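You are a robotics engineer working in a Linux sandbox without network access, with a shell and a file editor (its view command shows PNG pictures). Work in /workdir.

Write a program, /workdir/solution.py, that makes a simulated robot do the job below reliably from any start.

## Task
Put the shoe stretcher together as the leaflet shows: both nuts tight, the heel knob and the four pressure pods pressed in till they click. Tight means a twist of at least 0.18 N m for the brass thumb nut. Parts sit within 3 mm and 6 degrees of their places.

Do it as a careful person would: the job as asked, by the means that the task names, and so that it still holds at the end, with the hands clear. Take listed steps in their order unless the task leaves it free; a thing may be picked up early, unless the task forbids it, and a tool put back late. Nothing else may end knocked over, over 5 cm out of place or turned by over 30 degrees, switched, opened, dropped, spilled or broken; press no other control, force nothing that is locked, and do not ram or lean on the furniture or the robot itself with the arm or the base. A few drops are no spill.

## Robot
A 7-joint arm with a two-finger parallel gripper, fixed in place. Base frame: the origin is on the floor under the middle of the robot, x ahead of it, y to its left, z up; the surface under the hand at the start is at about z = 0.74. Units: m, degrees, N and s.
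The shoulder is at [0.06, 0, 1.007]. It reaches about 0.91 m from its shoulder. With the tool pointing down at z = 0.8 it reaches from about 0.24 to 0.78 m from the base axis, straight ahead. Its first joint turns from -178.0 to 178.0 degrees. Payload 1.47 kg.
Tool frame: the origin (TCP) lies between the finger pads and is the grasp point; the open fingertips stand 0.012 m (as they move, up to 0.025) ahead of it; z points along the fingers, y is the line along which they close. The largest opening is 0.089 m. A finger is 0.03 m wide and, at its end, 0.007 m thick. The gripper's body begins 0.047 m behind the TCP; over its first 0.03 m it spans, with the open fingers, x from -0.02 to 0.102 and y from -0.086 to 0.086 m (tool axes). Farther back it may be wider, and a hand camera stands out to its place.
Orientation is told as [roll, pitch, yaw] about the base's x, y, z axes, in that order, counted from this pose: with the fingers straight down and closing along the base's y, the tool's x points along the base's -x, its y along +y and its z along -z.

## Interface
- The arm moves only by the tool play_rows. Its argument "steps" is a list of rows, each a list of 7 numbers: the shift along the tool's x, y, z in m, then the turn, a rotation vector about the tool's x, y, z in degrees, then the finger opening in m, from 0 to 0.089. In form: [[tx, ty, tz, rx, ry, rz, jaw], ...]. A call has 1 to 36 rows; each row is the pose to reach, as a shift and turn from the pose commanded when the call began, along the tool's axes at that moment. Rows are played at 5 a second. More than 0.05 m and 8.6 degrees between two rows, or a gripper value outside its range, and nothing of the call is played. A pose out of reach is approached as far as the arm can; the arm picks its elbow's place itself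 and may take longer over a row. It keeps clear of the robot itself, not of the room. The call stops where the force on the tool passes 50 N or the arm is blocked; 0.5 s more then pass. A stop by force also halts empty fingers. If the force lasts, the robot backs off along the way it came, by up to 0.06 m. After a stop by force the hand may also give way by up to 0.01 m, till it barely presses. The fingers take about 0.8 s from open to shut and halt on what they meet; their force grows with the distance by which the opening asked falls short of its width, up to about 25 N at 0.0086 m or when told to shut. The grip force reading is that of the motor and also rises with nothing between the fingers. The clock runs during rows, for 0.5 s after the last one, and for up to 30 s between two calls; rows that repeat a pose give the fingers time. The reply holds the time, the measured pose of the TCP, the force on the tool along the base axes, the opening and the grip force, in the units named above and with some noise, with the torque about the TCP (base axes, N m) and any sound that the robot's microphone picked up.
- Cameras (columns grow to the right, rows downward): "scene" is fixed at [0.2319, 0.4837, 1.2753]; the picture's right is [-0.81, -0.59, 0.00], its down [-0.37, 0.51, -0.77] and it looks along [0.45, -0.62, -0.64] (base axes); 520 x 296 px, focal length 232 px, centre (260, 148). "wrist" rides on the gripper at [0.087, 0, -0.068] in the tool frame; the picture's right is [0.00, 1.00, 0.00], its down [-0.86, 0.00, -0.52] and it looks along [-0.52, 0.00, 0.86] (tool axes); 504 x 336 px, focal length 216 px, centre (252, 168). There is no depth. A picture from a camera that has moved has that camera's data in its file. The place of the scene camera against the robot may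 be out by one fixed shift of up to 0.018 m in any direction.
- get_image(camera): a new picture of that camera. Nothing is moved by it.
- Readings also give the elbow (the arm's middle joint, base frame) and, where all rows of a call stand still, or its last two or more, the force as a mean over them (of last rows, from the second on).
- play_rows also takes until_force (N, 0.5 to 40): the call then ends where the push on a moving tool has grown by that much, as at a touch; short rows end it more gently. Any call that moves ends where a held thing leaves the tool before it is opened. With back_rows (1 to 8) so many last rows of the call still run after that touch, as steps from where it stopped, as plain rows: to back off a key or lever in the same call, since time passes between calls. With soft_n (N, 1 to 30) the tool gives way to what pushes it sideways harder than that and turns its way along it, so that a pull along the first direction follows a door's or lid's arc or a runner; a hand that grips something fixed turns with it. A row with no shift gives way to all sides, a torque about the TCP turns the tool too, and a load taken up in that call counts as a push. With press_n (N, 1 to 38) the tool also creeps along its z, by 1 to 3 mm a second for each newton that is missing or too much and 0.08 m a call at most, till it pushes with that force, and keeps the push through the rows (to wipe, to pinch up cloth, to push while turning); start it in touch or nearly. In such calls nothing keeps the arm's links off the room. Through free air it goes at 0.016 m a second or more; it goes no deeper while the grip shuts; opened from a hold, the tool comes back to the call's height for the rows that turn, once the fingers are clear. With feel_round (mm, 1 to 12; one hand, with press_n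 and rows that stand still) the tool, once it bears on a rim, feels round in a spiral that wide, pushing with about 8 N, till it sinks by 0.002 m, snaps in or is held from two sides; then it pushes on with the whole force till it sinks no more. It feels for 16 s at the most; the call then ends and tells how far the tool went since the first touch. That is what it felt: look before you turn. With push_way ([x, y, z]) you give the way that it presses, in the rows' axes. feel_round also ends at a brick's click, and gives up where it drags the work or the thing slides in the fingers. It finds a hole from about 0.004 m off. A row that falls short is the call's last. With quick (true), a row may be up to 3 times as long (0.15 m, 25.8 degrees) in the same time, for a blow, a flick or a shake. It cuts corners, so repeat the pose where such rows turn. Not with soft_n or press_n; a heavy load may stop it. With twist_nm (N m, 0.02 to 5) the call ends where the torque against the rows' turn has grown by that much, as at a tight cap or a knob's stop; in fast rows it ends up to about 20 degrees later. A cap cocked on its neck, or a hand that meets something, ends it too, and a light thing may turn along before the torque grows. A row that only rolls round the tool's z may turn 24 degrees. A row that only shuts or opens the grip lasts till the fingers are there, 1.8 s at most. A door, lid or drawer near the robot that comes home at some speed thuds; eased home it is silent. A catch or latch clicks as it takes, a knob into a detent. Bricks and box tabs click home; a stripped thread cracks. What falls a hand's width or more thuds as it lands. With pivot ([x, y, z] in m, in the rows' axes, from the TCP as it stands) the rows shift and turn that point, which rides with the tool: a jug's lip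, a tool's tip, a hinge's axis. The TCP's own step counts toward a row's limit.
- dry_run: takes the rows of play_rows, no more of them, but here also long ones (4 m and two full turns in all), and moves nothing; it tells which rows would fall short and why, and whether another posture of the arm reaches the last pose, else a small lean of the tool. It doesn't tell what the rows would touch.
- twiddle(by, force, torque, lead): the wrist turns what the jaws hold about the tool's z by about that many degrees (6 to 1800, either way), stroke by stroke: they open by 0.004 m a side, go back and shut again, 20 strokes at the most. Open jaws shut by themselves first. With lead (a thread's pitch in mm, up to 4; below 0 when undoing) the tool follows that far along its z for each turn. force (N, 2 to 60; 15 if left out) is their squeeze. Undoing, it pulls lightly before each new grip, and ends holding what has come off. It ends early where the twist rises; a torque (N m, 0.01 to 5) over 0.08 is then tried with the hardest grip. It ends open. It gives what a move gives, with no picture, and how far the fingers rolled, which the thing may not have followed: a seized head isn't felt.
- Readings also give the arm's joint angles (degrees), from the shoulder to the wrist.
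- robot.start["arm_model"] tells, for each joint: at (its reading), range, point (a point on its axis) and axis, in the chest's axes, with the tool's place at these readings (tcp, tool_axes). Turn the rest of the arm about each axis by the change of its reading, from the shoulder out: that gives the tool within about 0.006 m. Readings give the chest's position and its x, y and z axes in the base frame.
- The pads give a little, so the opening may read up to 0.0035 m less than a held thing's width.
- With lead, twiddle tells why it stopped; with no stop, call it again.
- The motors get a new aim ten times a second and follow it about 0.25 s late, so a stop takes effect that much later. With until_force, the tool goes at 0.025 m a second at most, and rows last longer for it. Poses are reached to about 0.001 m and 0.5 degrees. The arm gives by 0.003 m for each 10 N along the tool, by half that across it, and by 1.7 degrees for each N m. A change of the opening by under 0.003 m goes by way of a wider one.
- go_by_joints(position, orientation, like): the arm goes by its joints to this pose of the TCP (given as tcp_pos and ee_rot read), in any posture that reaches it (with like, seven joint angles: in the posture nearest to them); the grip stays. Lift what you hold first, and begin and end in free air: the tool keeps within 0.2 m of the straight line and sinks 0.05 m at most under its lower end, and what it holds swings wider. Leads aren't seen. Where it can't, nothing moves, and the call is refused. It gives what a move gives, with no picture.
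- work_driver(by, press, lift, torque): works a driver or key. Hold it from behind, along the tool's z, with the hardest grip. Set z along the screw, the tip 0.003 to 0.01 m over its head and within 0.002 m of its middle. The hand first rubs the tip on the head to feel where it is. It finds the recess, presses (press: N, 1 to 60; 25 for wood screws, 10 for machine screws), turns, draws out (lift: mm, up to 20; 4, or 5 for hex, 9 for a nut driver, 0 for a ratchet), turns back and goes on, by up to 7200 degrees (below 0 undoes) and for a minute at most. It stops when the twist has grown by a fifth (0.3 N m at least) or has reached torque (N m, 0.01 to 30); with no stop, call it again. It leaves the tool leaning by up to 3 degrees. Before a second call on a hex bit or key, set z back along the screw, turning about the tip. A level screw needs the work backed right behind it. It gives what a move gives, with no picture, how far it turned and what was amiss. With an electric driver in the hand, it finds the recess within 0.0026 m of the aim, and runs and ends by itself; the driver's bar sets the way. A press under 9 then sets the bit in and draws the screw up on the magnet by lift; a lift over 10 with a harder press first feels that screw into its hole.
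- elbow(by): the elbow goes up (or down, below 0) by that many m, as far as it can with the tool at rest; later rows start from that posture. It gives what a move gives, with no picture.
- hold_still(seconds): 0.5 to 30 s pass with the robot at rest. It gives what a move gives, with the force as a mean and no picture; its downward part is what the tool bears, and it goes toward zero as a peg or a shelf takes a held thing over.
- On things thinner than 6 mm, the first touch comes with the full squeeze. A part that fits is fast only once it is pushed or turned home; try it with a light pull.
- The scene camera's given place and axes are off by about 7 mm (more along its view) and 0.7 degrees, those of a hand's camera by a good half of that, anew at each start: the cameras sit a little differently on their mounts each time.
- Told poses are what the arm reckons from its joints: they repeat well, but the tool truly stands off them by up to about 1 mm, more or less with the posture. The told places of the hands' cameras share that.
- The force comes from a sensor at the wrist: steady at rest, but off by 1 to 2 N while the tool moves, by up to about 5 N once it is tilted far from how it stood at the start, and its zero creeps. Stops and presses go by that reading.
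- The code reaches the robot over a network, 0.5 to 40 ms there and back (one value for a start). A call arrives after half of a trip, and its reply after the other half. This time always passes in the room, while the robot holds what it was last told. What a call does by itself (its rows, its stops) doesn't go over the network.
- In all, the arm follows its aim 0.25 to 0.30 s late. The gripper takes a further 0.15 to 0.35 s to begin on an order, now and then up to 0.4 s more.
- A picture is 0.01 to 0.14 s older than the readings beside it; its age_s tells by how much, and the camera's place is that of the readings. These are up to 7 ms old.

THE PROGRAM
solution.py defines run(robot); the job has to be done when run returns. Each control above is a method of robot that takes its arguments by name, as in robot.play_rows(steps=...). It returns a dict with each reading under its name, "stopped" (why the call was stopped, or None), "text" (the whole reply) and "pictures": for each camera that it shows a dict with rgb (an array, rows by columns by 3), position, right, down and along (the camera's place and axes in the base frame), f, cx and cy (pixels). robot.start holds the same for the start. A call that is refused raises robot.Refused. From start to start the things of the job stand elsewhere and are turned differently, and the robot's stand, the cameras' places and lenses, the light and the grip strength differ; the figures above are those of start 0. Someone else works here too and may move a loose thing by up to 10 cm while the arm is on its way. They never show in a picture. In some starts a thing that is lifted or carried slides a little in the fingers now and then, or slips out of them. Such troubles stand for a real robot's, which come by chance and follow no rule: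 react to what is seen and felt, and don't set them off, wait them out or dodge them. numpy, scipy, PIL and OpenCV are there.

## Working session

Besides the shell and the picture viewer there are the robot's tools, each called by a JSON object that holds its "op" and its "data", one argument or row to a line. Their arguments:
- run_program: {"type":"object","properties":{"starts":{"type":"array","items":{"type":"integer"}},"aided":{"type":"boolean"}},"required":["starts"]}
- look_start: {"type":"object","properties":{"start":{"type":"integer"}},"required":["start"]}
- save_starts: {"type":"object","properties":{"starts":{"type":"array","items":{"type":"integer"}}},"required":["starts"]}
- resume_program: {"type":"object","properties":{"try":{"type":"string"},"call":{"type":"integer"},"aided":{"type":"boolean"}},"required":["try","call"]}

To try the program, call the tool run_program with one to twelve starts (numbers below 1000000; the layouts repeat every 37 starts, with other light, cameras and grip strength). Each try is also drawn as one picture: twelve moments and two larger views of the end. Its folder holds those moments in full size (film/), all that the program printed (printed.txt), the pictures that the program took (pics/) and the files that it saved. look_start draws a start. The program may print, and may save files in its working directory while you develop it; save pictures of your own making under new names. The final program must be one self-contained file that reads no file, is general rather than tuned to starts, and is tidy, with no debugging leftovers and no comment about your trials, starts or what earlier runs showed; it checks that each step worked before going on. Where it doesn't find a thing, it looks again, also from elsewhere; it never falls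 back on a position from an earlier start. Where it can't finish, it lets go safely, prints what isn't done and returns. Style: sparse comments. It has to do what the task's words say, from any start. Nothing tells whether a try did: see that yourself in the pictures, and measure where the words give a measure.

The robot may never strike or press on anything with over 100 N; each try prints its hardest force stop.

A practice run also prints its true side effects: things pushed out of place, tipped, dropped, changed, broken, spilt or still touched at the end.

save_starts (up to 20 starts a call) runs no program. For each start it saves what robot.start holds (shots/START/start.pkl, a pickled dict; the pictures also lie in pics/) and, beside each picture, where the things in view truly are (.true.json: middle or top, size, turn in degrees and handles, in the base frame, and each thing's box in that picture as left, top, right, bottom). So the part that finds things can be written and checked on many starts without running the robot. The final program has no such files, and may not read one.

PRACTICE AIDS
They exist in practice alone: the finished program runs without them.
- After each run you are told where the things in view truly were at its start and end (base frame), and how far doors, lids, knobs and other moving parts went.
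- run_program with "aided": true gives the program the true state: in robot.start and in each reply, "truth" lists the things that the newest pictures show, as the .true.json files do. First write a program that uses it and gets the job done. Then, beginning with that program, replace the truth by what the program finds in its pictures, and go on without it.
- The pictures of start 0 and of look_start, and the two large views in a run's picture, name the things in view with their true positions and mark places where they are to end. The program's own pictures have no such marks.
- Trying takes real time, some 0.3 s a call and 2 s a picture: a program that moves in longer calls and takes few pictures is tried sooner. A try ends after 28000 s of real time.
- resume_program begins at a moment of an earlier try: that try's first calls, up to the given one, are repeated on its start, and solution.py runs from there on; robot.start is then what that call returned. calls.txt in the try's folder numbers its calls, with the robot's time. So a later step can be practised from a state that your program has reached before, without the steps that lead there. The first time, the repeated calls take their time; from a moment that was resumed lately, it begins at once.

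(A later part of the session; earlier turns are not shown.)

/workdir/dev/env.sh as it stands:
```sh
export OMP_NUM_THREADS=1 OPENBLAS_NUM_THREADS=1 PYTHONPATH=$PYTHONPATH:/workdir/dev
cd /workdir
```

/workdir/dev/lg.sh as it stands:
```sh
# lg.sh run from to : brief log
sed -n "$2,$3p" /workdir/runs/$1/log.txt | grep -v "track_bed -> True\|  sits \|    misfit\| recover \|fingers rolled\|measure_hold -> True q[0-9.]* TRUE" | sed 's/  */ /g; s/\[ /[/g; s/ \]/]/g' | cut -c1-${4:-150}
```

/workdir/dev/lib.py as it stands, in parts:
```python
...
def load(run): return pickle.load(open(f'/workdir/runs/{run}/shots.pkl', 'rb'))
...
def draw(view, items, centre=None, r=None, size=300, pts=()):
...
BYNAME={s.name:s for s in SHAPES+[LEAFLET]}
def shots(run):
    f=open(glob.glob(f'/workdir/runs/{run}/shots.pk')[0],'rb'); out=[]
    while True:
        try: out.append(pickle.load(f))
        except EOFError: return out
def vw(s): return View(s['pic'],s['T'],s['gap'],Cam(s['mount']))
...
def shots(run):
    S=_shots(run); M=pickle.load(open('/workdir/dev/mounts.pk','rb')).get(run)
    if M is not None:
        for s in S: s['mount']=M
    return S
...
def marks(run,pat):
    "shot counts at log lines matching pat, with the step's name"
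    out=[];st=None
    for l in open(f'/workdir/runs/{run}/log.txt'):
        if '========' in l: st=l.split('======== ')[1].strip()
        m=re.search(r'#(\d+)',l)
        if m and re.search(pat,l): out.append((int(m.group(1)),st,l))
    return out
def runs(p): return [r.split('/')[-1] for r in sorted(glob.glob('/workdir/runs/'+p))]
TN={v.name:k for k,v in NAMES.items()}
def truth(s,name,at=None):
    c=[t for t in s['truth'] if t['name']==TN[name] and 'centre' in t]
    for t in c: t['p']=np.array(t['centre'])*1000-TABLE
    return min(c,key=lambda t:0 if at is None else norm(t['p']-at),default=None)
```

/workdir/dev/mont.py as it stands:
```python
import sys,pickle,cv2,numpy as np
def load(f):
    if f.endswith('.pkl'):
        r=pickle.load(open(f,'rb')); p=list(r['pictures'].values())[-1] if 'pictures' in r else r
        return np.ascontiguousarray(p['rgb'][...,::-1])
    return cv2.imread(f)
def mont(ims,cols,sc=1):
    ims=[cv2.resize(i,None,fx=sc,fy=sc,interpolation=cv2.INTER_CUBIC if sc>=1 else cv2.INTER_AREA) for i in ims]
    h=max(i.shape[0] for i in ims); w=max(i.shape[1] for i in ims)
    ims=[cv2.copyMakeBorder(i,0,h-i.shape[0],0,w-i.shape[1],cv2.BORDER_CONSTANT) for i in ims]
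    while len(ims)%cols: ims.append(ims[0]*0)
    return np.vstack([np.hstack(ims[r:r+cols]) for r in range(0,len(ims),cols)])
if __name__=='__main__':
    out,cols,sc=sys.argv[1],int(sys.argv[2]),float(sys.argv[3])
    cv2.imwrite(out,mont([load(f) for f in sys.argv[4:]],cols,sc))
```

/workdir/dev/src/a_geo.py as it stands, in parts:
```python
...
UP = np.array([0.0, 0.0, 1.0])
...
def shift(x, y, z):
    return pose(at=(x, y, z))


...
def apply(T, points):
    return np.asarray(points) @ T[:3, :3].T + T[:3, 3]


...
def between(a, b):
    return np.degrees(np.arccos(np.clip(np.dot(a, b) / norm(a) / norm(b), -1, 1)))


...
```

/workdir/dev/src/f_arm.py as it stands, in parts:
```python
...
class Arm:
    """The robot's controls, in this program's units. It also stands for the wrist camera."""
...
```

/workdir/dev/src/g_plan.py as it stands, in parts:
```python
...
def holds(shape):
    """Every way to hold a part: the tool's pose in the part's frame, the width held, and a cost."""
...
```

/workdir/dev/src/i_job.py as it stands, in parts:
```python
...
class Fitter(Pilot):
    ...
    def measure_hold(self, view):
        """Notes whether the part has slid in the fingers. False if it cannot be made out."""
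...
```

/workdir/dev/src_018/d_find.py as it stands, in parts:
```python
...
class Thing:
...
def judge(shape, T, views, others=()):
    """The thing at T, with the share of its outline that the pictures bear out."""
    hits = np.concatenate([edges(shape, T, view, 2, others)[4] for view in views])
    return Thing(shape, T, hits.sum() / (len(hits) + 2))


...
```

{"op": "run_program", "data": {
  "starts": [53,54,55,56,74,75,76,77,78],
  "aided": true
}}

```text
start 53: the program ran to its end; ended at 1263 s after 543 calls; force stops 0; side effects: none; picture: runs/019_start53/film.png
truly, at the start (base frame, m): stretcher bed middle [0.415, -0.124, 0.776], turned 96.0 degrees; brass wedge middle [0.518, 0.112, 0.753], turned 175.0 degrees; screw spindle middle [0.612, -0.075, 0.76], turned -94.0 degrees; heel block middle [0.558, 0.196, 0.762], turned 161.0 degrees; hinge link middle [0.64, -0.424, 0.754], turned -124.0 degrees; left toe block middle [0.481, 0.263, 0.758], turned -92.0 degrees; right toe block middle [0.395, 0.22, 0.758], turned -98.0 degrees; brass thumb nut middle [0.543, -0.199, 0.745], turned -68.0 degrees; blue pressure pod middle [0.65, -0.355, 0.75], turned 133.0 degrees; orange pressure pod middle [0.594, -0.278, 0.75], turned -147.0 degrees; heel knob middle [0.279, -0.435, 0.751], turned -96.0 degrees; spindle rest middle [0.612, -0.072, 0.752], turned -94.0 degrees
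truly, at the end (base frame, m): stretcher bed middle [0.415, -0.124, 0.776], turned 96.0 degrees; brass wedge middle [0.407, -0.05, 0.768], turned 96.0 degrees; screw spindle middle [0.421, -0.185, 0.773], turned 96.0 degrees; heel block middle [0.425, -0.226, 0.777], turned 96.0 degrees; hinge link middle [0.412, -0.101, 0.794], turned -84.0 degrees; left toe block middle [0.378, -0.045, 0.773], turned 96.0 degrees; right toe block middle [0.436, -0.039, 0.773], turned 95.0 degrees; brass thumb nut middle [0.438, -0.098, 0.803], turned 139.0 degrees; blue pressure pod middle [0.434, -0.054, 0.794], turned -56.0 degrees; orange pressure pod middle [0.425, -0.016, 0.794], turned 26.0 degrees; brass thumb nut middle [0.387, -0.103, 0.803], turned -85.0 degrees; blue pressure pod middle [0.382, -0.06, 0.794], turned 105.0 degrees; orange pressure pod middle [0.384, -0.021, 0.794], turned -169.0 degrees; heel knob middle [0.425, -0.224, 0.804], turned -94.0 degrees; spindle rest middle [0.613, -0.072, 0.752], turned -93.0 degrees; pod rack middle [0.383, -0.4, 0.747], turned -90.0 degrees
time 1262.5 pics 151 elbow 1.07 setbacks 1

start 54: the program ran to its end; ended at 1199 s after 635 calls; force stops 0; side effects: none; picture: runs/019_start54/film.png
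truly, at the start (base frame, m): stretcher bed middle [0.459, -0.088, 0.776], turned -77.0 degrees; screw spindle middle [0.599, 0.011, 0.76], turned -93.0 degrees; heel block middle [0.744, 0.291, 0.762], turned 162.0 degrees; hinge link middle [0.607, -0.292, 0.754], turned -93.0 degrees; left toe block middle [0.501, 0.252, 0.758], turned -82.0 degrees; right toe block middle [0.4, 0.293, 0.758], turned -81.0 degrees; brass thumb nut middle [0.708, -0.136, 0.745], turned -39.0 degrees; blue pressure pod middle [0.393, -0.501, 0.75], turned 42.0 degrees; orange pressure pod middle [0.54, -0.325, 0.75], turned 67.0 degrees; brass thumb nut middle [0.315, -0.192, 0.745], turned -71.0 degrees; blue pressure pod middle [0.632, -0.408, 0.75], turned 111.0 degrees; orange pressure pod middle [0.303, -0.382, 0.75], turned -177.0 degrees; heel knob middle [0.56, -0.371, 0.751], turned 164.0 degrees; pod rack middle [0.383, -0.35, 0.747], turned -90.0 degrees; link rest middle [0.607, -0.292, 0.745], turned -93.0 degrees
truly, at the end (base frame, m): stretcher bed middle [0.459, -0.088, 0.776], turned -77.0 degrees; brass wedge middle [0.476, -0.161, 0.768], turned -77.0 degrees; screw spindle middle [0.446, -0.028, 0.773], turned -77.0 degrees; heel block middle [0.437, 0.012, 0.777], turned -77.0 degrees; hinge link middle [0.464, -0.111, 0.794], turned -77.0 degrees; left toe block middle [0.506, -0.162, 0.773], turned -77.0 degrees; right toe block middle [0.449, -0.174, 0.773], turned -77.0 degrees; brass thumb nut middle [0.439, -0.117, 0.803], turned -60.0 degrees; blue pressure pod middle [0.449, -0.159, 0.794], turned 55.0 degrees; brass thumb nut middle [0.489, -0.106, 0.803], turned -50.0 degrees; blue pressure pod middle [0.5, -0.149, 0.794], turned 114.0 degrees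; heel knob middle [0.437, 0.01, 0.804], turned -155.0 degrees; spindle rest middle [0.599, 0.014, 0.752], turned -93.0 degrees; link rest middle [0.607, -0.292, 0.745], turned -93.0 degrees
time 1199.0 pics 185 elbow 1.0801 setbacks 1

start 55: the program ran to its end; ended at 1081 s after 518 calls; force stops 0; side effects: none; picture: runs/019_start55/film.png
truly, at the start (base frame, m): stretcher bed middle [0.455, 0.3, 0.776], turned -49.0 degrees; brass wedge middle [0.271, 0.263, 0.753], turned -131.0 degrees; screw spindle middle [0.573, 0.339, 0.76], turned -41.0 degrees; heel block middle [0.255, 0.683, 0.762], turned 168.0 degrees; hinge link middle [0.748, 0.238, 0.754], turned -14.0 degrees; left toe block middle [0.239, 0.582, 0.758], turned -38.0 degrees; right toe block middle [0.228, 0.449, 0.758], turned -12.0 degrees; brass thumb nut middle [0.443, 0.159, 0.745], turned -174.0 degrees; orange pressure pod middle [0.44, 0.057, 0.75], turned -10.0 degrees; brass thumb nut middle [0.396, 0.198, 0.745], turned -145.0 degrees; orange pressure pod middle [0.703, 0.354, 0.75], turned -59.0 degrees; heel knob middle [0.796, 0.185, 0.751], turned -88.0 degrees
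truly, at the end (base frame, m): stretcher bed middle [0.455, 0.3, 0.776], turned -49.0 degrees; brass wedge middle [0.505, 0.244, 0.768], turned -48.0 degrees; screw spindle middle [0.415, 0.346, 0.773], turned -48.0 degrees; heel block middle [0.388, 0.377, 0.777], turned -49.0 degrees; hinge link middle [0.471, 0.281, 0.794], turned -49.0 degrees; left toe block middle [0.532, 0.257, 0.773], turned -48.0 degrees; right toe block middle [0.487, 0.219, 0.773], turned -49.0 degrees; brass thumb nut middle [0.451, 0.265, 0.803], turned 166.0 degrees; blue pressure pod middle [0.52, 0.266, 0.794], turned 135.0 degrees; brass thumb nut middle [0.49, 0.299, 0.803], turned -153.0 degrees; blue pressure pod middle [0.48, 0.232, 0.794], turned -84.0 degrees; heel knob middle [0.389, 0.376, 0.804], turned -59.0 degrees; leaflet middle [0.581, 0.595, 0.873], turned -43.0 degrees; spindle rest middle [0.571, 0.341, 0.752], turned -41.0 degrees
time 1080.8 pics 141 elbow 1.06 setbacks 0

start 56: the program ran to its end; ended at 1025 s after 499 calls; force stops 0; side effects: none; picture: runs/019_start56/film.png
truly, at the start (base frame, m): stretcher bed middle [0.432, 0.291, 0.776], turned 131.0 degrees; brass wedge middle [0.344, 0.507, 0.753], turned 137.0 degrees; screw spindle middle [0.536, 0.379, 0.76], turned -43.0 degrees; heel block middle [0.523, 0.506, 0.762], turned 101.0 degrees; hinge link middle [0.744, 0.18, 0.754], turned -47.0 degrees; left toe block middle [0.219, 0.52, 0.758], turned -70.0 degrees; right toe block middle [0.127, 0.4, 0.758], turned -33.0 degrees; brass thumb nut middle [0.65, -0.1, 0.745], turned 109.0 degrees; blue pressure pod middle [0.433, 0.128, 0.75], turned -57.0 degrees; orange pressure pod middle [0.79, 0.289, 0.75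], turned -35.0 degrees; brass thumb nut middle [0.682, 0.221, 0.745], turned -47.0 degrees; blue pressure pod middle [0.398, 0.168, 0.75], turned -10.0 degrees; orange pressure pod middle [0.638, 0.142, 0.75], turned 51.0 degrees; heel knob middle [0.674, 0.352, 0.751], turned 174.0 degrees; pod rack middle [0.589, 0.024, 0.747], turned -45.0 degrees
truly, at the end (base frame, m): stretcher bed middle [0.432, 0.291, 0.776], turned 131.0 degrees; brass wedge middle [0.383, 0.348, 0.768], turned 131.0 degrees; screw spindle middle [0.473, 0.245, 0.773], turned 131.0 degrees; heel block middle [0.499, 0.214, 0.777], turned 131.0 degrees; hinge link middle [0.416, 0.31, 0.794], turned -49.0 degrees; left toe block middle [0.355, 0.335, 0.773], turned 131.0 degrees; right toe block middle [0.4, 0.373, 0.773], turned 131.0 degrees; brass thumb nut middle [0.436, 0.327, 0.803], turned 95.0 degrees; blue pressure pod middle [0.407, 0.36, 0.794], turned -90.0 degrees; orange pressure pod middle [0.378, 0.385, 0.794], turned -24.0 degrees; brass thumb nut middle [0.396, 0.292, 0.803], turned -49.0 degrees; blue pressure pod middle [0.367, 0.326, 0.794], turned 45.0 degrees; orange pressure pod middle [0.347, 0.358, 0.794], turned 119.0 degrees; heel knob middle [0.498, 0.216, 0.804], turned 166.0 degrees; spindle rest middle [0.533, 0.381, 0.752], turned -43.0 degrees; pod rack middle [0.589, 0.024, 0.747], turned -45.0 degrees
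time 1025.2 pics 141 elbow 1.0521 setbacks 0

start 74: the program ran to its end; ended at 1111 s after 555 calls; force stops 0; side effects: none; picture: runs/019_start74/film.png
truly, at the start (base frame, m): stretcher bed middle [0.412, -0.139, 0.776], turned -92.0 degrees; brass wedge middle [0.559, -0.022, 0.753], turned 170.0 degrees; screw spindle middle [0.592, -0.195, 0.76], turned -91.0 degrees; heel block middle [0.592, 0.069, 0.762], turned 150.0 degrees; hinge link middle [0.447, -0.385, 0.754], turned -110.0 degrees; left toe block middle [0.45, 0.209, 0.758], turned -66.0 degrees; right toe block middle [0.327, 0.207, 0.758], turned -62.0 degrees; brass thumb nut middle [0.52, -0.369, 0.745], turned -83.0 degrees; orange pressure pod middle [0.476, -0.551, 0.75], turned -98.0 degrees; brass thumb nut middle [0.654, -0.43, 0.745], turned 104.0 degrees; blue pressure pod middle [0.507, -0.317, 0.75], turned 169.0 degrees; orange pressure pod middle [0.376, -0.34, 0.75], turned 180.0 degrees; heel knob middle [0.543, -0.53, 0.751], turned -37.0 degrees; spindle rest middle [0.591, -0.192, 0.752], turned -91.0 degrees; link rest middle [0.447, -0.385, 0.745], turned -110.0 degrees; leaflet middle [0.829, -0.165, 0.873], turned -84.0 degrees
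truly, at the end (base frame, m): stretcher bed middle [0.412, -0.139, 0.776], turned -92.0 degrees; brass wedge middle [0.41, -0.213, 0.768], turned -92.0 degrees; screw spindle middle [0.414, -0.077, 0.773], turned -92.0 degrees; heel block middle [0.416, -0.036, 0.777], turned -92.0 degrees; hinge link middle [0.411, -0.163, 0.794], turned -92.0 degrees; left toe block middle [0.438, -0.222, 0.773], turned -92.0 degrees; right toe block middle [0.38, -0.22, 0.773], turned -93.0 degrees; brass thumb nut middle [0.437, -0.164, 0.803], turned -97.0 degrees; blue pressure pod middle [0.383, -0.206, 0.794], turned -128.0 degrees; brass thumb nut middle [0.385, -0.162, 0.803], turned 86.0 degrees; heel knob middle [0.416, -0.038, 0.804], turned -34.0 degrees; spindle rest middle [0.592, -0.192, 0.752], turned -91.0 degrees; leaflet middle [0.829, -0.165, 0.873], turned -84.0 degrees; link rest middle [0.447, -0.385, 0.745], turned -110.0 degrees
time 1110.9 pics 154 elbow 1.065 setbacks 0

start 75: the program ran to its end; ended at 1037 s after 500 calls; force stops 0; side effects: none; picture: runs/019_start75/film.png
truly, at the start (base frame, m): stretcher bed middle [0.269, 0.422, 0.776], turned 135.0 degrees; brass wedge middle [0.172, 0.749, 0.753], turned 121.0 degrees; screw spindle middle [0.361, 0.538, 0.76], turned -54.0 degrees; heel block middle [0.024, 0.49, 0.762], turned 29.0 degrees; hinge link middle [0.596, 0.38, 0.754], turned -66.0 degrees; left toe block middle [0.105, 0.628, 0.758], turned -61.0 degrees; right toe block middle [0.044, 0.572, 0.758], turned -41.0 degrees; brass thumb nut middle [0.575, 0.271, 0.745], turned 104.0 degrees; blue pressure pod middle [0.648, 0.09, 0.75], turned 108.0 degrees; orange pressure pod middle [0.533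, 0.322, 0.75], turned -163.0 degrees; brass thumb nut middle [0.526, 0.229, 0.745], turned -101.0 degrees; blue pressure pod middle [0.271, 0.237, 0.75], turned 27.0 degrees; orange pressure pod middle [0.23, 0.308, 0.75], turned 106.0 degrees; heel knob middle [0.668, 0.431, 0.751], turned -49.0 degrees; spindle rest middle [0.359, 0.54, 0.752], turned -54.0 degrees
truly, at the end (base frame, m): stretcher bed middle [0.269, 0.422, 0.776], turned 135.0 degrees; brass wedge middle [0.217, 0.475, 0.768], turned 135.0 degrees; screw spindle middle [0.313, 0.378, 0.773], turned 135.0 degrees; heel block middle [0.342, 0.35, 0.777], turned 135.0 degrees; hinge link middle [0.253, 0.439, 0.794], turned -45.0 degrees; left toe block middle [0.191, 0.461, 0.773], turned 134.0 degrees; right toe block middle [0.232, 0.502, 0.773], turned 134.0 degrees; brass thumb nut middle [0.271, 0.457, 0.803], turned 91.0 degrees; blue pressure pod middle [0.24, 0.489, 0.794], turned -172.0 degrees; brass thumb nut middle [0.234, 0.421, 0.803], turned -116.0 degrees; blue pressure pod middle [0.203, 0.452, 0.794], turned 79.0 degrees; heel knob middle [0.34, 0.351, 0.804], turned -37.0 degrees; spindle rest middle [0.359, 0.541, 0.752], turned -54.0 degrees; pod rack middle [0.483, 0.13, 0.747], turned -45.0 degrees; link rest middle [0.596, 0.38, 0.745], turned -66.0 degrees; leaflet middle [0.452, 0.722, 0.873], turned -36.0 degrees
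time 1036.9 pics 143 elbow 1.07 setbacks 0

start 76: the program ran to its end; ended at 1004 s after 497 calls; force stops 0; side effects: none; picture: runs/019_start76/film.png
truly, at the start (base frame, m): stretcher bed middle [0.466, 0.001, 0.776], turned -89.0 degrees; brass wedge middle [0.576, 0.138, 0.753], turned -177.0 degrees; screw spindle middle [0.633, -0.079, 0.76], turned -97.0 degrees; heel block middle [0.709, 0.388, 0.762], turned -163.0 degrees; hinge link middle [0.607, -0.275, 0.754], turned -75.0 degrees; left toe block middle [0.582, 0.336, 0.758], turned -97.0 degrees; right toe block middle [0.479, 0.328, 0.758], turned -65.0 degrees; brass thumb nut middle [0.437, -0.438, 0.745], turned 103.0 degrees; blue pressure pod middle [0.293, -0.038, 0.75], turned 53.0 degrees; orange pressure pod middle [0.466, -0.205, 0.75], turned 139.0 degrees; brass thumb nut middle [0.599, -0.352, 0.745], turned 21.0 degrees; blue pressure pod middle [0.337, -0.414, 0.75], turned -63.0 degrees; orange pressure pod middle [0.321, 0.012, 0.75], turned -3.0 degrees; heel knob middle [0.351, 0.103, 0.751], turned 171.0 degrees; pod rack middle [0.383, -0.3, 0.747], turned -90.0 degrees; spindle rest middle [0.633, -0.076, 0.752], turned -97.0 degrees
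truly, at the end (base frame, m): stretcher bed middle [0.466, 0.001, 0.776], turned -89.0 degrees; brass wedge middle [0.467, -0.073, 0.768], turned -89.0 degrees; screw spindle middle [0.464, 0.062, 0.773], turned -89.0 degrees; heel block middle [0.463, 0.103, 0.777], turned -89.0 degrees; hinge link middle [0.467, -0.023, 0.794], turned -89.0 degrees; left toe block middle [0.497, -0.081, 0.773], turned -89.0 degrees; right toe block middle [0.438, -0.082, 0.773], turned -89.0 degrees; brass thumb nut middle [0.44, -0.024, 0.803], turned 94.0 degrees; brass thumb nut middle [0.492, -0.022, 0.803], turned 14.0 degrees; blue pressure pod middle [0.441, -0.068, 0.794], turned -63.0 degrees; heel knob middle [0.463, 0.101, 0.804], turned 170.0 degrees; spindle rest middle [0.634, -0.076, 0.752], turned -97.0 degrees; leaflet middle [0.815, -0.096, 0.873], turned -84.0 degrees
time 1003.8 pics 138 elbow 1.078 setbacks 0

start 77: the program ran to its end; ended at 1242 s after 680 calls; force stops 0; side effects: none; picture: runs/019_start77/film.png
truly, at the start (base frame, m): stretcher bed middle [0.455, -0.14, 0.776], turned -90.0 degrees; brass wedge middle [0.608, -0.155, 0.753], turned -77.0 degrees; screw spindle middle [0.555, -0.203, 0.76], turned -93.0 degrees; heel block middle [0.604, 0.012, 0.762], turned -28.0 degrees; hinge link middle [0.604, -0.411, 0.754], turned -66.0 degrees; left toe block middle [0.49, 0.207, 0.758], turned -74.0 degrees; right toe block middle [0.327, 0.153, 0.758], turned -69.0 degrees; brass thumb nut middle [0.341, -0.21, 0.745], turned -37.0 degrees; blue pressure pod middle [0.327, -0.037, 0.75], turned -142.0 degrees; orange pressure pod middle [0.632, -0.236, 0.75], turned 154.0 degrees; brass thumb nut middle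 [0.343, -0.269, 0.745], turned 17.0 degrees; blue pressure pod middle [0.539, -0.524, 0.75], turned -66.0 degrees; orange pressure pod middle [0.255, -0.626, 0.75], turned -118.0 degrees; heel knob middle [0.509, -0.412, 0.751], turned 55.0 degrees; pod rack middle [0.333, -0.45, 0.747], turned -90.0 degrees
truly, at the end (base frame, m): stretcher bed middle [0.455, -0.14, 0.776], turned -90.0 degrees; brass wedge middle [0.455, -0.215, 0.768], turned -90.0 degrees; screw spindle middle [0.455, -0.079, 0.773], turned -90.0 degrees; heel block middle [0.454, -0.038, 0.777], turned -90.0 degrees; hinge link middle [0.454, -0.164, 0.794], turned -90.0 degrees; left toe block middle [0.484, -0.223, 0.773], turned -90.0 degrees; right toe block middle [0.425, -0.223, 0.773], turned -91.0 degrees; brass thumb nut middle [0.481, -0.164, 0.803], turned -42.0 degrees; blue pressure pod middle [0.481, -0.209, 0.794], turned 166.0 degrees; brass thumb nut middle [0.429, -0.164, 0.803], turned 1.0 degrees; blue pressure pod middle [0.428, -0.209, 0.794], turned -82.0 degrees; heel knob middle [0.454, -0.04, 0.804], turned 14.0 degrees; spindle rest middle [0.556, -0.2, 0.752], turned -93.0 degrees; leaflet middle [0.826, -0.228, 0.873], turned -103.0 degrees
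time 1241.8 pics 207 elbow 1.077 setbacks 1

start 78: the program ran to its end; ended at 1044 s after 501 calls; force stops 0; side effects: none; picture: runs/019_start78/film.png
truly, at the start (base frame, m): stretcher bed middle [0.431, 0.063, 0.776], turned -87.0 degrees; brass wedge middle [0.536, 0.263, 0.753], turned 48.0 degrees; screw spindle middle [0.616, 0.045, 0.76], turned -75.0 degrees; heel block middle [0.565, 0.346, 0.762], turned 0.0 degrees; hinge link middle [0.605, -0.222, 0.754], turned -58.0 degrees; left toe block middle [0.465, 0.417, 0.758], turned -71.0 degrees; right toe block middle [0.332, 0.354, 0.758], turned -104.0 degrees; brass thumb nut middle [0.307, -0.262, 0.745], turned -175.0 degrees; blue pressure pod middle [0.465, -0.226, 0.75], turned 101.0 degrees; orange pressure pod middle [0.702, 0.026, 0.75], turned 144.0 degrees; brass thumb nut middle [0.516, -0.213, 0.745], turned -87.0 degrees; blue pressure pod middle [0.382, -0.376, 0.75], turned 77.0 degrees; heel knob middle [0.502, -0.326, 0.751], turned -176.0 degrees; spindle rest middle [0.614, 0.048, 0.752], turned -75.0 degrees
truly, at the end (base frame, m): stretcher bed middle [0.431, 0.063, 0.776], turned -87.0 degrees; brass wedge middle [0.435, -0.011, 0.768], turned -88.0 degrees; screw spindle middle [0.428, 0.125, 0.773], turned -87.0 degrees; heel block middle [0.426, 0.166, 0.777], turned -87.0 degrees; hinge link middle [0.432, 0.039, 0.794], turned -88.0 degrees; left toe block middle [0.465, -0.018, 0.773], turned -86.0 degrees; right toe block middle [0.407, -0.021, 0.773], turned -87.0 degrees; brass thumb nut middle [0.406, 0.038, 0.803], turned -163.0 degrees; orange pressure pod middle [0.417, -0.044, 0.794], turned 160.0 degrees; brass thumb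 nut middle [0.458, 0.041, 0.803], turned -73.0 degrees; blue pressure pod middle [0.409, -0.006, 0.794], turned 82.0 degrees; heel knob middle [0.427, 0.164, 0.804], turned -131.0 degrees; spindle rest middle [0.617, 0.049, 0.752], turned -73.0 degrees
time 1044.4 pics 138 elbow 1.1571 setbacks 0
```

```bash
cd /workdir; for r in runs/019_*; do echo "$r snaps $(grep -c snap $r/log.txt) torque $(grep -c 'torque asked' $r/log.txt) thud $(grep -c thud $r/log.txt) feel $(grep -c feel_round $r/log.txt) sits $(grep -c ' sits ' $r/log.txt) slid $(grep -c SLID $r/log.txt) $(grep -n '!!\|untangle' $r/log.txt | sed 's/  */ /g' | cut -c1-90)"; done
```

```text
runs/019_start53 snaps 5 torque 2 thud 0 feel 1 sits 3 slid 1 94: 714.4 c281 #82 !! pick Setback it slipped out of the fingers
runs/019_start54 snaps 5 torque 2 thud 0 feel 2 sits 8 slid 1 88: 350.8 c232 #76 !! pick Setback it is no longer where it was
runs/019_start55 snaps 5 torque 2 thud 0 feel 5 sits 4 slid 1 
runs/019_start56 snaps 5 torque 2 thud 0 feel 0 sits 3 slid 0 
runs/019_start74 snaps 5 torque 2 thud 0 feel 6 sits 7 slid 2 
runs/019_start75 snaps 5 torque 2 thud 0 feel 0 sits 5 slid 2 
runs/019_start76 snaps 5 torque 2 thud 0 feel 2 sits 3 slid 0 
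runs/019_start77 snaps 5 torque 2 thud 0 feel 2 sits 6 slid 0 166: 965.4 c465 #151 !! pick Setback the fingers met something
runs/019_start78 snaps 5 torque 2 thud 0 feel 4 sits 3 slid 0 
```

```bash
cd /workdir; sh dev/lg.sh 019_start53 88 106 170; echo; sh dev/lg.sh 019_start54 56 96 170; echo; sh dev/lg.sh 019_start77 160 182 170; grep -h "SLID" runs/019_*/log.txt | sed 's/  */ /g' | cut -c1-170
```

```text
 694.2 c266 #77 misfit -> [0.3 -0.4] TRUE d[0.5 0.5 0.] yaw -85.0 tilt 0 
 694.2 c266 #77 bring ======== thumb nut
 702.5 c272 #80 inspect -> [545. -545. 5.] 170 thumb nut [545. -545. 5.] t0 q0.79 
 702.5 c272 #80 find -> [544.8 -545. 5.4] yaw -1.7 tilt 0.0 q0.79 TRUE d[1.2 1. -0.4] yaw 151.0 tilt 0 
 702.5 c272 #80 plan -> w26 (5, 0)>(5, 0) at [-2. 0. 22.] g39,39 SEAT 
 714.4 c281 #82 !! pick Setback it slipped out of the fingers
 715.3 c282 #82 ~ [544.5 -545.1 42.4] g0.0 stopped in row 2: the held thing left the tool 
 715.3 c282 #82 release at [-430.6 -88.6 14.1] yaw 37.9 tilt 0.0 F[0.1 0. 0.2]
 724.5 c290 #85 inspect -> [544. -545. 0.] 260 blue pod [439. -540. 10.] t0 q0.88; orange pod [374. -510. 10.] t0 q0.85; thumb nut [542. -546. 5.] t0 q0.81 
 730.0 c296 #88 inspect -> [542. -546. 5.] 170 thumb nut [542. -546. 5.] t0 q0.81 
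 730.0 c296 #88 find -> [542.1 -545.8 5.4] yaw 0.1 tilt 0.0 q0.81 TRUE d[0.9 1.8 -0.4] yaw 148.0 tilt 0 
 730.0 c296 #88 plan -> w26 (5, 0)>(5, 0) at [-2. 0. 22.] g39,39 SEAT 
 742.1 c305 #90 pick -> gap 25.2 off [0. -0.1 -0.7] [-0.2 0.1 -0.1] 
 754.8 c313 #91 ~ [438. -98.8 98.3] g25.2 stopped in row 4: touch 
 756.9 c314 #91 ~ [438.2 -99.2 91.4] g25.2 stopped in row 7: touch 

 247.6 c161 #53 inspect -> [399. 293. 18.] 170 right toe block [399. 293. 18.] t0 q0.85 
 247.6 c161 #53 find -> [399.3 292.8 18.] yaw -80.9 tilt 0.0 q0.85 TRUE d[0.7 0.2 0.] yaw -81.0 tilt 0 
 247.6 c161 #53 plan -> w40 (0, 0)>(0, 0) at [-12.5 -0.5 21.9] g53,44 SEAT 
 259.1 c169 #55 pick -> gap 39.2 off [-0.2 -0.5 -0.] [-0. -0.1 0.1] 
 277.5 c177 #56 release at [23.9 -26.1 26.4] yaw 0.2 tilt 0.1 F[-0.1 0. -0.8]
 284.1 c183 #58 misfit -> [0.8 0.1] TRUE d[0.4 -0.3 -0.1] yaw -77.0 tilt 0 
 288.1 c187 #60 misfit -> [0.5 -0.4] TRUE d[0.2 -0.6 -0.1] yaw -77.0 tilt 0 
 293.4 c191 #62 misfit -> [0.6 0.3] TRUE d[0.8 -1.4 -0.3] yaw -77.0 tilt 11 
 293.4 c191 #62 bring ======== link
 300.8 c197 #65 inspect -> [607. -291. 14.] 170 link [607. -291. 14.] t0 q0.80 [('wood', [607.0, -269.0]), ('wood', [582.0, -308.0])] 
 300.8 c197 #65 find -> [607.3 -290.7 14.4] yaw 177.1 tilt 0.0 q0.80 TRUE d[-0.3 -1.3 -0.4] yaw -93.0 tilt 0 
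 300.8 c197 #65 plan -> w24 (0, 0)>(0, 0) at [-0. 0. 15.9] g37,37 SEAT 
 316.9 c206 #67 pick -> gap 24.1 off [0.5 -0.1 0.4] [0.2 -0.3 0.2] 
 329.2 c214 #68 release at [24.3 -0.4 58.1] yaw -89.8 tilt 0.1 F[0.3 0.1 -0.3]
 335.8 c220 #70 misfit -> [0.8 0.3] TRUE d[-0.2 -0.9 0.2] yaw -77.0 tilt 0 
 340.3 c224 #72 misfit -> [1.1 0.6] TRUE d[0.4 -0.4 -0.6] yaw -77.0 tilt 11 
 340.3 c224 #72 bring ======== thumb nut
 347.2 c230 #75 inspect -> [314. -191. 5.] 170 thumb nut [315. -192. 5.] t0 q0.76 
 347.2 c230 #75 find -> [314.5 -191.8 5.4] yaw -2.7 tilt 0.0 q0.76 TRUE d[0.5 -0.2 -0.4] yaw -71.0 tilt 0 
 347.2 c230 #75 plan -> w26 (0, 0)>(0, 0) at [-0. -0. 22.] g39,39 SEAT 
 350.8 c232 #76 !! pick Setback it is no longer where it was
 357.1 c239 #79 inspect -> [315. -192. 5.] 170 thumb nut [379. -226. 5.] t0 q0.71 
 362.4 c245 #82 inspect -> [379. -226. 5.] 170 thumb nut [379. -226. 5.] t0 q0.80 
 362.4 c245 #82 find -> [378.8 -226.4 5.4] yaw -6.9 tilt 0.0 q0.80 TRUE d[0.2 -0.6 -0.4] yaw -52.0 tilt 0 
 362.4 c245 #82 plan -> w26 (0, 0)>(0, 0) at [0. 0. 22.] g39,39 SEAT 
 375.1 c254 #84 pick -> gap 25.2 off [0.6 -0.1 -0.1] [-0.4 0.3 0.2] 

 945.5 c454 #147 ~ [484.4 -396.3 33.4] g14.0 stopped in row 12: touch 
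 945.5 c454 #147 release at [257.3 26.7 9.8] yaw -163.8 tilt 90.0 F[0.5 0.6 0.6]
 953.5 c462 #150 inspect -> [470. -401. 10.] 170 heel knob [469. -400. 10.] t90 q0.74 
 953.5 c462 #150 find -> [469.4 -400.4 9.6] yaw -167.5 tilt 90.0 q0.74 TRUE d[0.6 1.4 0.4] yaw 110.0 tilt 98 
 953.5 c462 #150 plan -> w20 (65, 0)>(-25, 0) at [-5.4 0. 27.5] g33,33 SEAT 
 965.4 c465 #151 ~ [447.9 -405.7 29.2] g32.8 stopped in row 13: touch 
 965.4 c465 #151 !! pick Setback the fingers met something
 973.0 c472 #154 inspect -> [469. -400. 10.] 170 heel knob [469. -399. 10.] t90 q0.65 
 973.0 c472 #154 find -> [469.3 -399.4 9.6] yaw -167.1 tilt 90.0 q0.65 TRUE d[0.7 0.4 0.4] yaw 110.0 tilt 98 
 973.0 c472 #154 plan -> w20 (65, 0)>(-25, 0) at [-5.4 0. 27.5] g33,33 SEAT 
 981.4 c475 #155 ~ [446.7 -404.5 28.6] g33.2 stopped in row 13: touch 
 988.4 c482 #156 pick -> gap 18.8 off [-3.4 0.1 1.4] [-0.3 -0.4 -0.] 
1000.5 c490 #157 ~ [472. -50.5 93.3] g18.8 stopped in row 4: touch 
1002.1 c491 #157 release at [-100.5 -0.5 55.1] yaw 59.6 tilt 0.2 F[0. 0.3 0.3]
1008.6 c497 #159 misfit -> [0.6 0.8] TRUE d[-0.3 0.2 0.8] yaw 14.0 tilt 0 
1013.9 c500 #159 ~ [454.5 -40.9 100.3] g0.0 stopped in row 5: touch {'heard': 'snap'}
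1016.0 c501 #159 press -> (12,) {'rows': 8} [456.3 -41.1 99.5] tip 75.2 F[-3.3 0.5 11.4] 
1021.3 c507 #161 misfit -> [0.6 -0.1] TRUE d[-0.4 -0. 0.7] yaw 14.0 tilt 0 
 126.8 c75 #28 measure_hold -> True q0.22 SLID q0.74 [ 0.3 -0. 1.8] [-0. -2. -0.] TRUE d[-0.6 0.9 0.4] yaw 96.0 tilt 11 
 957.6 c457 #135 measure_hold -> True q0.49 SLID q0.78 [-4.9 -0. 4.8] [-0. 2.6 0. ] TRUE d[ 2.4 -4. 4.8] yaw 46.0 tilt 1 
 301.2 c180 #55 measure_hold -> True q0.46 SLID q0.62 [-0.6 0. -0.1] [-0. 0.8 -0. ] TRUE d[0.6 0.9 0.7] yaw -49.0 tilt 2 
 128.7 c78 #28 measure_hold -> True q0.22 SLID q0.73 [0.1 0. 2. ] [ 0. -2.3 0. ] TRUE d[ 0.2 -1.3 -0.5] yaw -92.0 tilt 12 
 950.2 c441 #124 measure_hold -> True q0.20 SLID q0.65 [-0.3 -0. -0.8] [ 0. 2.1 -0. ] TRUE d[-1.1 -0.3 0.3] yaw -128.0 tilt 0 
 786.0 c315 #93 measure_hold -> True q0.10 SLID q0.81 [ 0.4 -0. 1.2] [-0. 1.2 0. ] TRUE d[-0.8 -1.4 -0.1] yaw -36.0 tilt 2 
 892.4 c392 #113 measure_hold -> True q0.22 SLID q0.64 [-0.1 -0. -1.1] [-0. -0.5 0. ] TRUE d[-0.3 -2.2 -1. ] yaw -172.0 tilt 0 
```

```bash
cd /workdir; grep -l "957.6 c457" runs/019_*/log.txt; f=$(grep -l "957.6 c457" runs/019_*/log.txt); n=$(grep -n "957.6 c457" $f | head -1 | cut -d: -f1); sed -n "$((n-4)),$((n+14))p" $f | sed 's/  */ /g' | cut -c1-170; echo; sh dev/lg.sh 019_start77 128 161 200
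```

```text
runs/019_start54/log.txt
 940.4 c445 #132 inspect -> [ 541. -325. 10.] 170 orange pod [ 541. -325. 10.] t0 q0.93 
 940.4 c445 #132 find -> [ 540.7 -324.9 10.5] yaw 2.7 tilt 0.0 q0.93 TRUE d[-0.7 -0.1 -0.5] yaw 67.0 tilt 0 
 940.4 c445 #132 plan -> w16 (0, 0)>(0, 0) at [-0. -0. 20.5] g29,29 SEAT 
 953.6 c454 #134 pick -> gap 15.8 off [ 0.8 -0.2 -0.5] [0.1 0.6 0.5] 
 957.6 c457 #135 measure_hold -> True q0.49 SLID q0.78 [-4.9 -0. 4.8] [-0. 2.6 0. ] TRUE d[ 2.4 -4. 4.8] yaw 46.0 tilt 1 
 957.6 c457 #135 track_bed -> True [-0.8 -0.4] 0.15 
 964.4 c462 #135 release at [106.1 20.4 46.2] yaw 30.0 tilt 0.2 F[-0.1 0.1 0.7]
 971.0 c468 #137 track_bed -> True [0.4 0.5] -0.20 
 971.0 c468 #137 misfit -> [inf inf] TRUE d[-3.5 9.7 2.3] yaw 14.0 tilt 90 
 971.0 c468 #137 recover 
 977.7 c475 #140 track_bed -> True [ 0.1 -0.2] -0.04 
 977.7 c475 #140 inspect -> [ 502. -186. 57.] 170 orange pod [ 498. -176. 59.] t90 q0.62 [6.3s]
 977.7 c475 #140 find -> [ 498.2 -175.7 59.5] yaw 101.6 tilt 90.0 q0.62 TRUE d[-0.2 -0.3 -0.5] yaw 14.0 tilt 90 [6.3s]
 977.7 c475 #140 plan -> w16 (0, 0)>(0, 0) at [-2.5 0. 19. ] g29,29 regrasp [ 500. -340. 7.8] yaw 180.0 tilt 90.0 
 995.6 c484 #142 pick -> gap 15.8 off [ 0.2 1.1 -0.3] [-0.2 0.2 0.3] 
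 999.0 c486 #143 measure_hold -> False q0.24 TRUE d[-0. 0.8 -0.2] yaw 90.0 tilt 89 
1002.1 c487 #143 ~ [ 502.9 -339.1 27.1] g15.8 stopped in row 12: touch 
1002.1 c487 #143 release at [258.2 -3.8 8.3] yaw -120.5 tilt 89.7 F[0. 0.3 0. ]
1010.7 c495 #146 inspect -> [ 500. -340. 8.] 170 orange pod [ 501. -339. 8.] t90 q0.83 

 806.1 c357 #106 misfit -> [0.2 -0.5] TRUE d[0.3 0.6 0.1] yaw 1.0 tilt 0 
 806.1 c357 #106 bring ======== heel knob
 812.6 c363 #109 inspect -> [510. -412. 11.] 170 heel knob [509. -412. 11.] t0 q0.74 
 812.6 c363 #109 find -> [509.3 -412. 11.4] yaw -0.2 tilt 0.0 q0.74 TRUE d[-0.3 -0. -0.4] yaw 55.0 tilt 0 
 812.6 c363 #109 plan -> w20 (0, 0)>(0, 0) at [0. 0. 20.6] g33,33 SEAT 
 826.2 c372 #111 pick -> gap 19.6 off [0.9 -0.3 0.1] [0.2 0. -0.3] 
 829.2 c373 #111 ~ [526.1 -216.8 94.5] g0.0 stopped in row 12: the held thing left the tool 
 830.3 c374 #111 release at [76.8 70.7 60.2] yaw -136.8 tilt 2.7 F[-0.1 0.5 0.2]
 839.1 c382 #114 inspect -> [525. -218. 0.] 260 orange pod [631. -237. 10.] t0 q0.83 [('brass', [523.0, -218.0])] 
 845.2 c388 #117 track_bed -> False [0. 0.] -0.00 
 845.2 c388 #117 refind_bed 
 852.4 c394 #120 inspect -> [523. -218. 14.] 170 [('brass', [524.0, -219.0])] [4.5s]
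 862.5 c400 #123 inspect -> [523. -218. 14.] 320 orange pod [631. -237. 10.] t0 q0.83 [('brass', [522.0, -218.0])] 
 868.9 c406 #126 track_bed -> False [0. 0.] 0.00 
 868.9 c406 #126 refind_bed 
 876.1 c412 #129 inspect -> [522. -218. 14.] 170 [('brass', [524.0, -219.0])] [4.9s]
 876.1 c412 #129 sweep 
 911.4 c436 #141 track_bed -> False [0. 0.] 0.00 
 911.4 c436 #141 refind_bed 
 918.7 c442 #144 inspect -> [527. -214. 10.] 170 heel knob [526. -214. 10.] t90 q0.53 [5.4s]
 918.7 c442 #144 find -> [526.2 -214.3 9.6] yaw -146.8 tilt 90.0 q0.53 TRUE d[-0.2 0.3 0.4] yaw 129.0 tilt 97 [19.6s]
 918.7 c442 #144 plan -> w14 (0, 0)>ROUGH at [15.3 0.1 22.8] g17,17 
 938.6 c451 #146 pick -> gap 14.0 off [-0.2 -0.4 0.7] [0. 0.4 0.1] 
 938.6 c451 #146 put_aside 
 945.5 c454 #147 ~ [484.4 -396.3 33.4] g14.0 stopped in row 12: touch 
 945.5 c454 #147 release at [257.3 26.7 9.8] yaw -163.8 tilt 90.0 F[0.5 0.6 0.6]
```

```bash
cd /workdir; . dev/env.sh; cat > /tmp/m8.py <<'EOF'
exec(open('/workdir/dev/lib.py').read())
ims=[]
for r,n in [('019_start54',134),('019_start74',123),('019_start75',112)]:
    S=shots(r); s=S[n]; sh=BYNAME[s['held'][0]]; T=s['T']@inv(s['held'][1]); c=apply(T,sh.middle)
    T0=S[n-1]['T']@inv(s['held'][1])
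    ims+=[draw(vw(S[n-1]),[(sh,T0)],apply(T0,sh.middle),30,330),draw(vw(s),[],c,30,330),draw(vw(s),[(sh,T)],c,30,330),draw(vw(s),[(sh,s['T']@shift(-4.9,0,4.8)@inv(s['held'][1]))],c,30,330)]
    print(judge(sh,T0,[vw(S[n-1])]).quality)
cv2.imwrite('/workdir/pics/m.png',mont(ims,4))
EOF
python /tmp/m8.py; ls dev/*.py | tr '\n' ' '; grep -l measure_hold dev/*.py
```

```text
0.545025093161426
0.6392998690778863
0.6312410962414959
dev/ba.py dev/base.py dev/base2.py dev/e1.py dev/e2.py dev/e3.py dev/e4.py dev/e5.py dev/e6.py dev/e7.py dev/ed.py dev/f1.py dev/f2.py dev/f3.py dev/f4.py dev/f5.py dev/f6.py dev/g1.py dev/g10.py dev/g2.py dev/g3.py dev/g4.py dev/g5.py dev/g6.py dev/g7.py dev/g8.py dev/g9.py dev/h1.py dev/h2.py dev/h3.py dev/h4.py dev/h5.py dev/h6.py dev/h7.py dev/lib.py dev/mont.py dev/ortho.py dev/show.py dev/t1.py dev/t2.py dev/t3.py dev/t4.py dev/t5.py dev/t6.py dev/t7.py dev/t8.py dev/wrap.py dev/x_drop.py dev/x_touch.py dev/e5.py
dev/g7.py
dev/wrap.py
```

View /workdir/pics/m.png

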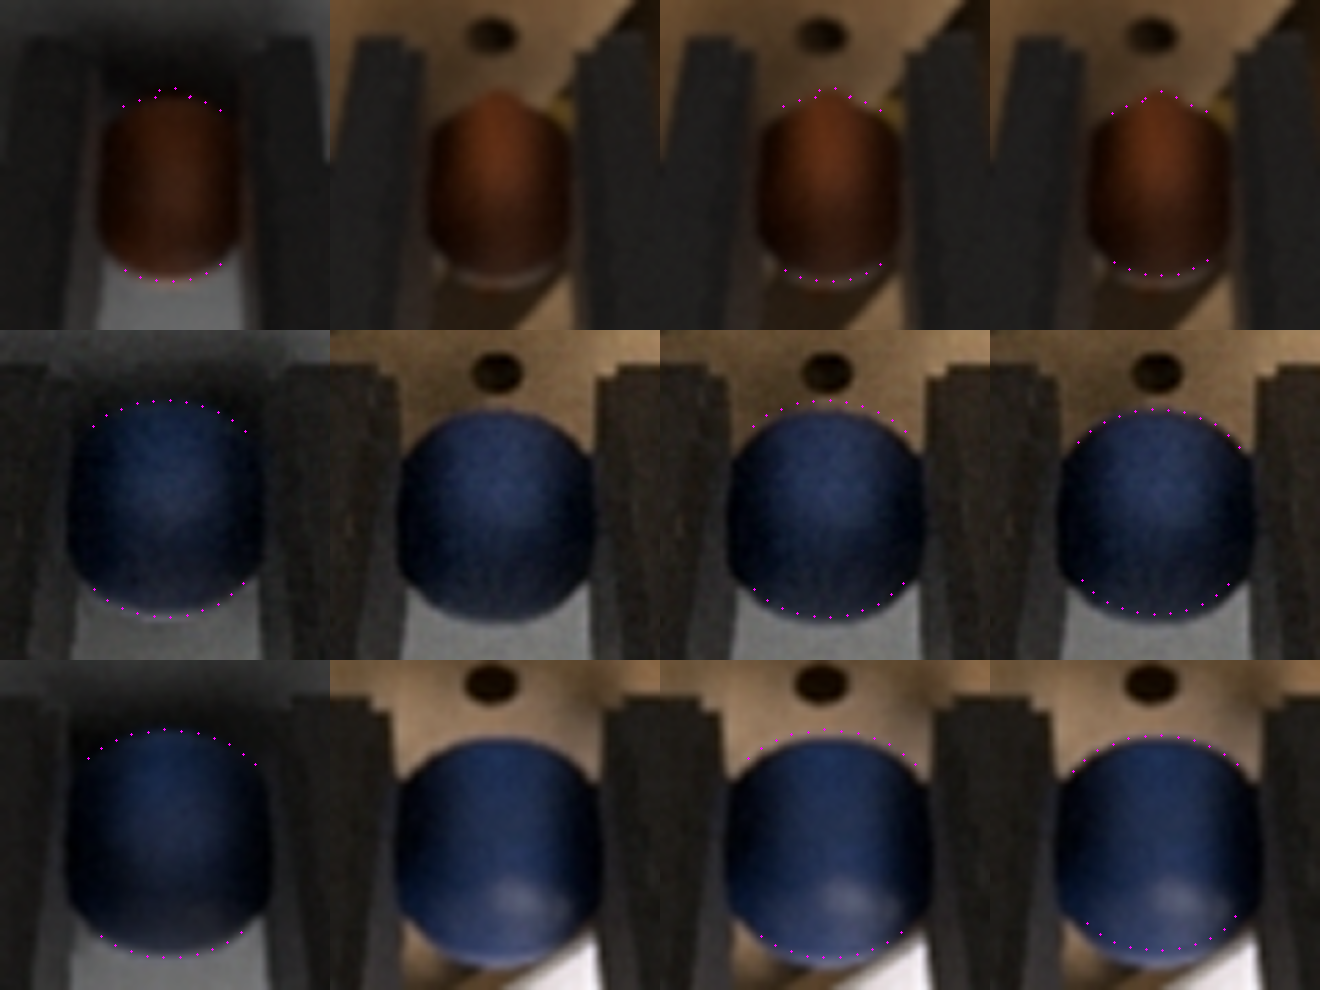

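```bash
cd /workdir; . dev/env.sh; cat > dev/h8a.py <<'EOF'
exec(open('/workdir/dev/lib.py').read())
D=[]
for r in runs('01[5-9]_*')+runs('02*'):
    try: S=shots(r); M=marks(r,'measure_hold')
    except Exception: continue
    for n,st,l in M:
        s=S[n-1]
        if s['held']: s['truth']=[t for t in s['truth'] or [] if t['name']==TN[s['held'][0]]]; D.append((r,n-1,s))
pickle.dump(D,open('/workdir/dev/holds.pk','wb')); print(len(D))
EOF
python dev/h8a.py; cat > dev/h8.py <<'EOF'
exec(open('/workdir/dev/lib.py').read())
D=pickle.load(open('/workdir/dev/holds.pk','rb')); E=[]
for r,n,s in D:
    sh=BYNAME[s['held'][0]]; F=Fitter.__new__(Fitter); F.arm=Arm.__new__(Arm); F.arm.T=s['T']; F.hold=s['held'][1]; F.held=Thing(sh,None); F.width=s['gap']
    m0=apply(s['T']@inv(F.hold),sh.middle); t=truth(s,sh.name,m0); v=vw(s); q0=judge(sh,s['T']@inv(F.hold),[v]).quality
    if t is None: continue
    ok=F.measure_hold(v); T=s['T']@inv(F.hold); m1=apply(T,sh.middle); R=s['T'][:3,:3]
    e0,e1=(t['p']-m0)@R,(t['p']-m1)@R; E.append((norm(e0),norm(e1)))
    if max(norm(e0),norm(e1))>2.6 or not ok: print(r[1:3]+r[9:].rjust(3),n,sh.name[:10],ok,f'q{q0:.2f}>{judge(sh,T,[v]).quality:.2f}',e0.round(1),e1.round(1),'tilt',t['tilt'],round(between(T[:3,2],UP)))
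print(len(E),np.mean(E,0))
EOF
python dev/h8.py
```

```text
507
15  1 95 heel knob False q0.04>0.25 [ 6.  -0.3  8.8] [ 5.9 -0.3  5.2] tilt 90 91
15 16 82 right toe  True q0.14>0.54 [-1.3  0.9  3.5] [-1.3  0.9  0.3] tilt 3 1
15 19 147 orange pod True q0.06>0.37 [-1.4  0.5  4.3] [-1.5  0.5  2.1] tilt 0 1
15  9 117 orange pod True q0.33>0.33 [2.7 0.4 2.5] [2.7 0.4 2.5] tilt 90 90
17 14 73 left toe b True q0.09>0.42 [-0.2 -0.1  5.4] [-0.3 -0.1  0.4] tilt 7 1
17 17 101 left toe b True q0.24>0.58 [0.7 0.3 0.2] [ 0.9  0.3 -3.3] tilt 90 90
17 37 51 spindle True q0.69>0.69 [ 0.2 -0.1  6.7] [ 0.2 -0.1  6.7] tilt 103 180
17 37 52 spindle True q0.23>0.81 [ 0.5 -0.4  4.7] [-0.1 -0.4  3.9] tilt 101 179
17 37 53 spindle True q0.63>0.63 [-0.  -0.5  3.8] [-0.  -0.5  3.8] tilt 101 180
17 37 54 spindle True q0.39>0.77 [-0.3 -0.6  3.8] [-0.4 -0.6  2.5] tilt 100 179
18 45 37 spindle True q0.67>0.67 [-0.5  0.9 -7.2] [-0.5  0.9 -7.2] tilt 38 180
18 46 19 wedge False q0.24>0.24 [ 0.3  0.  -0. ] [ 0.3  0.  -0. ] tilt 0 0
18 47 98 left toe b False q0.08>0.08 [-1.3  0.1  4.7] [-1.3  0.1  4.7] tilt 28 0
18 47 99 left toe b True q0.06>0.27 [-1.3  0.5  3.5] [-1.4  0.5  1.4] tilt 18 10
18 47 166 link True q0.29>0.29 [-0.5  0.7 -3.5] [-0.5  0.7 -3.5] tilt 158 18
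18 49 27 wedge False q0.01>0.01 [-18.6  -0.1   4.7] [-18.6  -0.1   4.7] tilt 87 90
18 49 111 left toe b True q0.04>0.77 [-0.4  0.5 15. ] [ 0.1  0.5 -1.2] tilt 180 179
18 49 130 left toe b True q0.22>0.59 [-1.4  0.9  2.1] [0.3 0.9 0.4] tilt 6 5
18 49 131 left toe b True q0.13>0.29 [-1.  -0.5  7.7] [ 1.3 -0.5  2.8] tilt 7 1
18 49 206 right toe  False q0.08>0.08 [-1.9 -0.7  6.6] [-1.9 -0.7  6.6] tilt 32 0
18 51 159 blue pod True q0.25>0.52 [-0.2 -0.  -2.1] [ 0.1 -0.  -4.3] tilt 159 1
18 51 181 blue pod True q0.46>0.60 [-0.9 -0.6 -4.2] [-0.7 -0.6 -3.9] tilt 180 1
18 51 207 blue pod True q0.51>0.51 [-0.7  0.2 -3.7] [-0.7  0.2 -3.7] tilt 180 0
18 51 235 blue pod True q0.44>0.44 [-1.6 -0.5 -3.3] [-1.6 -0.5 -3.3] tilt 180 0
18 51 263 blue pod True q0.58>0.58 [ 0.  -0.2 -3.7] [ 0.  -0.2 -3.7] tilt 180 0
18 51 291 blue pod True q0.49>0.49 [-0.9  0.7 -3.2] [-0.9  0.7 -3.2] tilt 180 0
18 51 319 blue pod True q0.58>0.58 [-0.2 -0.  -3. ] [-0.2 -0.  -3. ] tilt 180 0
18 51 347 blue pod True q0.52>0.52 [-0.4 -0.4 -3.6] [-0.4 -0.4 -3.6] tilt 180 0
18 51 373 blue pod True q0.54>0.54 [-0.6  0.5 -3.4] [-0.6  0.5 -3.4] tilt 180 0
18 51 401 blue pod True q0.48>0.48 [-0.2 -0.9 -4.4] [-0.2 -0.9 -4.4] tilt 179 0
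18 51 427 blue pod True q0.44>0.44 [-0.5  0.3 -3.8] [-0.5  0.3 -3.8] tilt 179 0
18 51 455 blue pod True q0.52>0.52 [-0.4 -0.1 -3.1] [-0.4 -0.1 -3.1] tilt 180 0
19 54 134 orange pod True q0.49>0.78 [-0.4  1.   0. ] [ 4.6  1.  -4.8] tilt 1 3
19 54 142 orange pod False q0.24>0.24 [-0.  -0.8  0.2] [-0.  -0.8  0.2] tilt 89 90
19 74 27 spindle True q0.22>0.73 [-1.2  0.3  2.6] [-1.3  0.3  0.5] tilt 12 178
19 77 19 wedge False q0.21>0.21 [-0.3 -0.6 -0.1] [-0.3 -0.6 -0.1] tilt 0 0
19 77 20 wedge False q0.21>0.21 [ 0.2 -0.8 -0.1] [ 0.2 -0.8 -0.1] tilt 0 0
507 [1.3  1.23]
```

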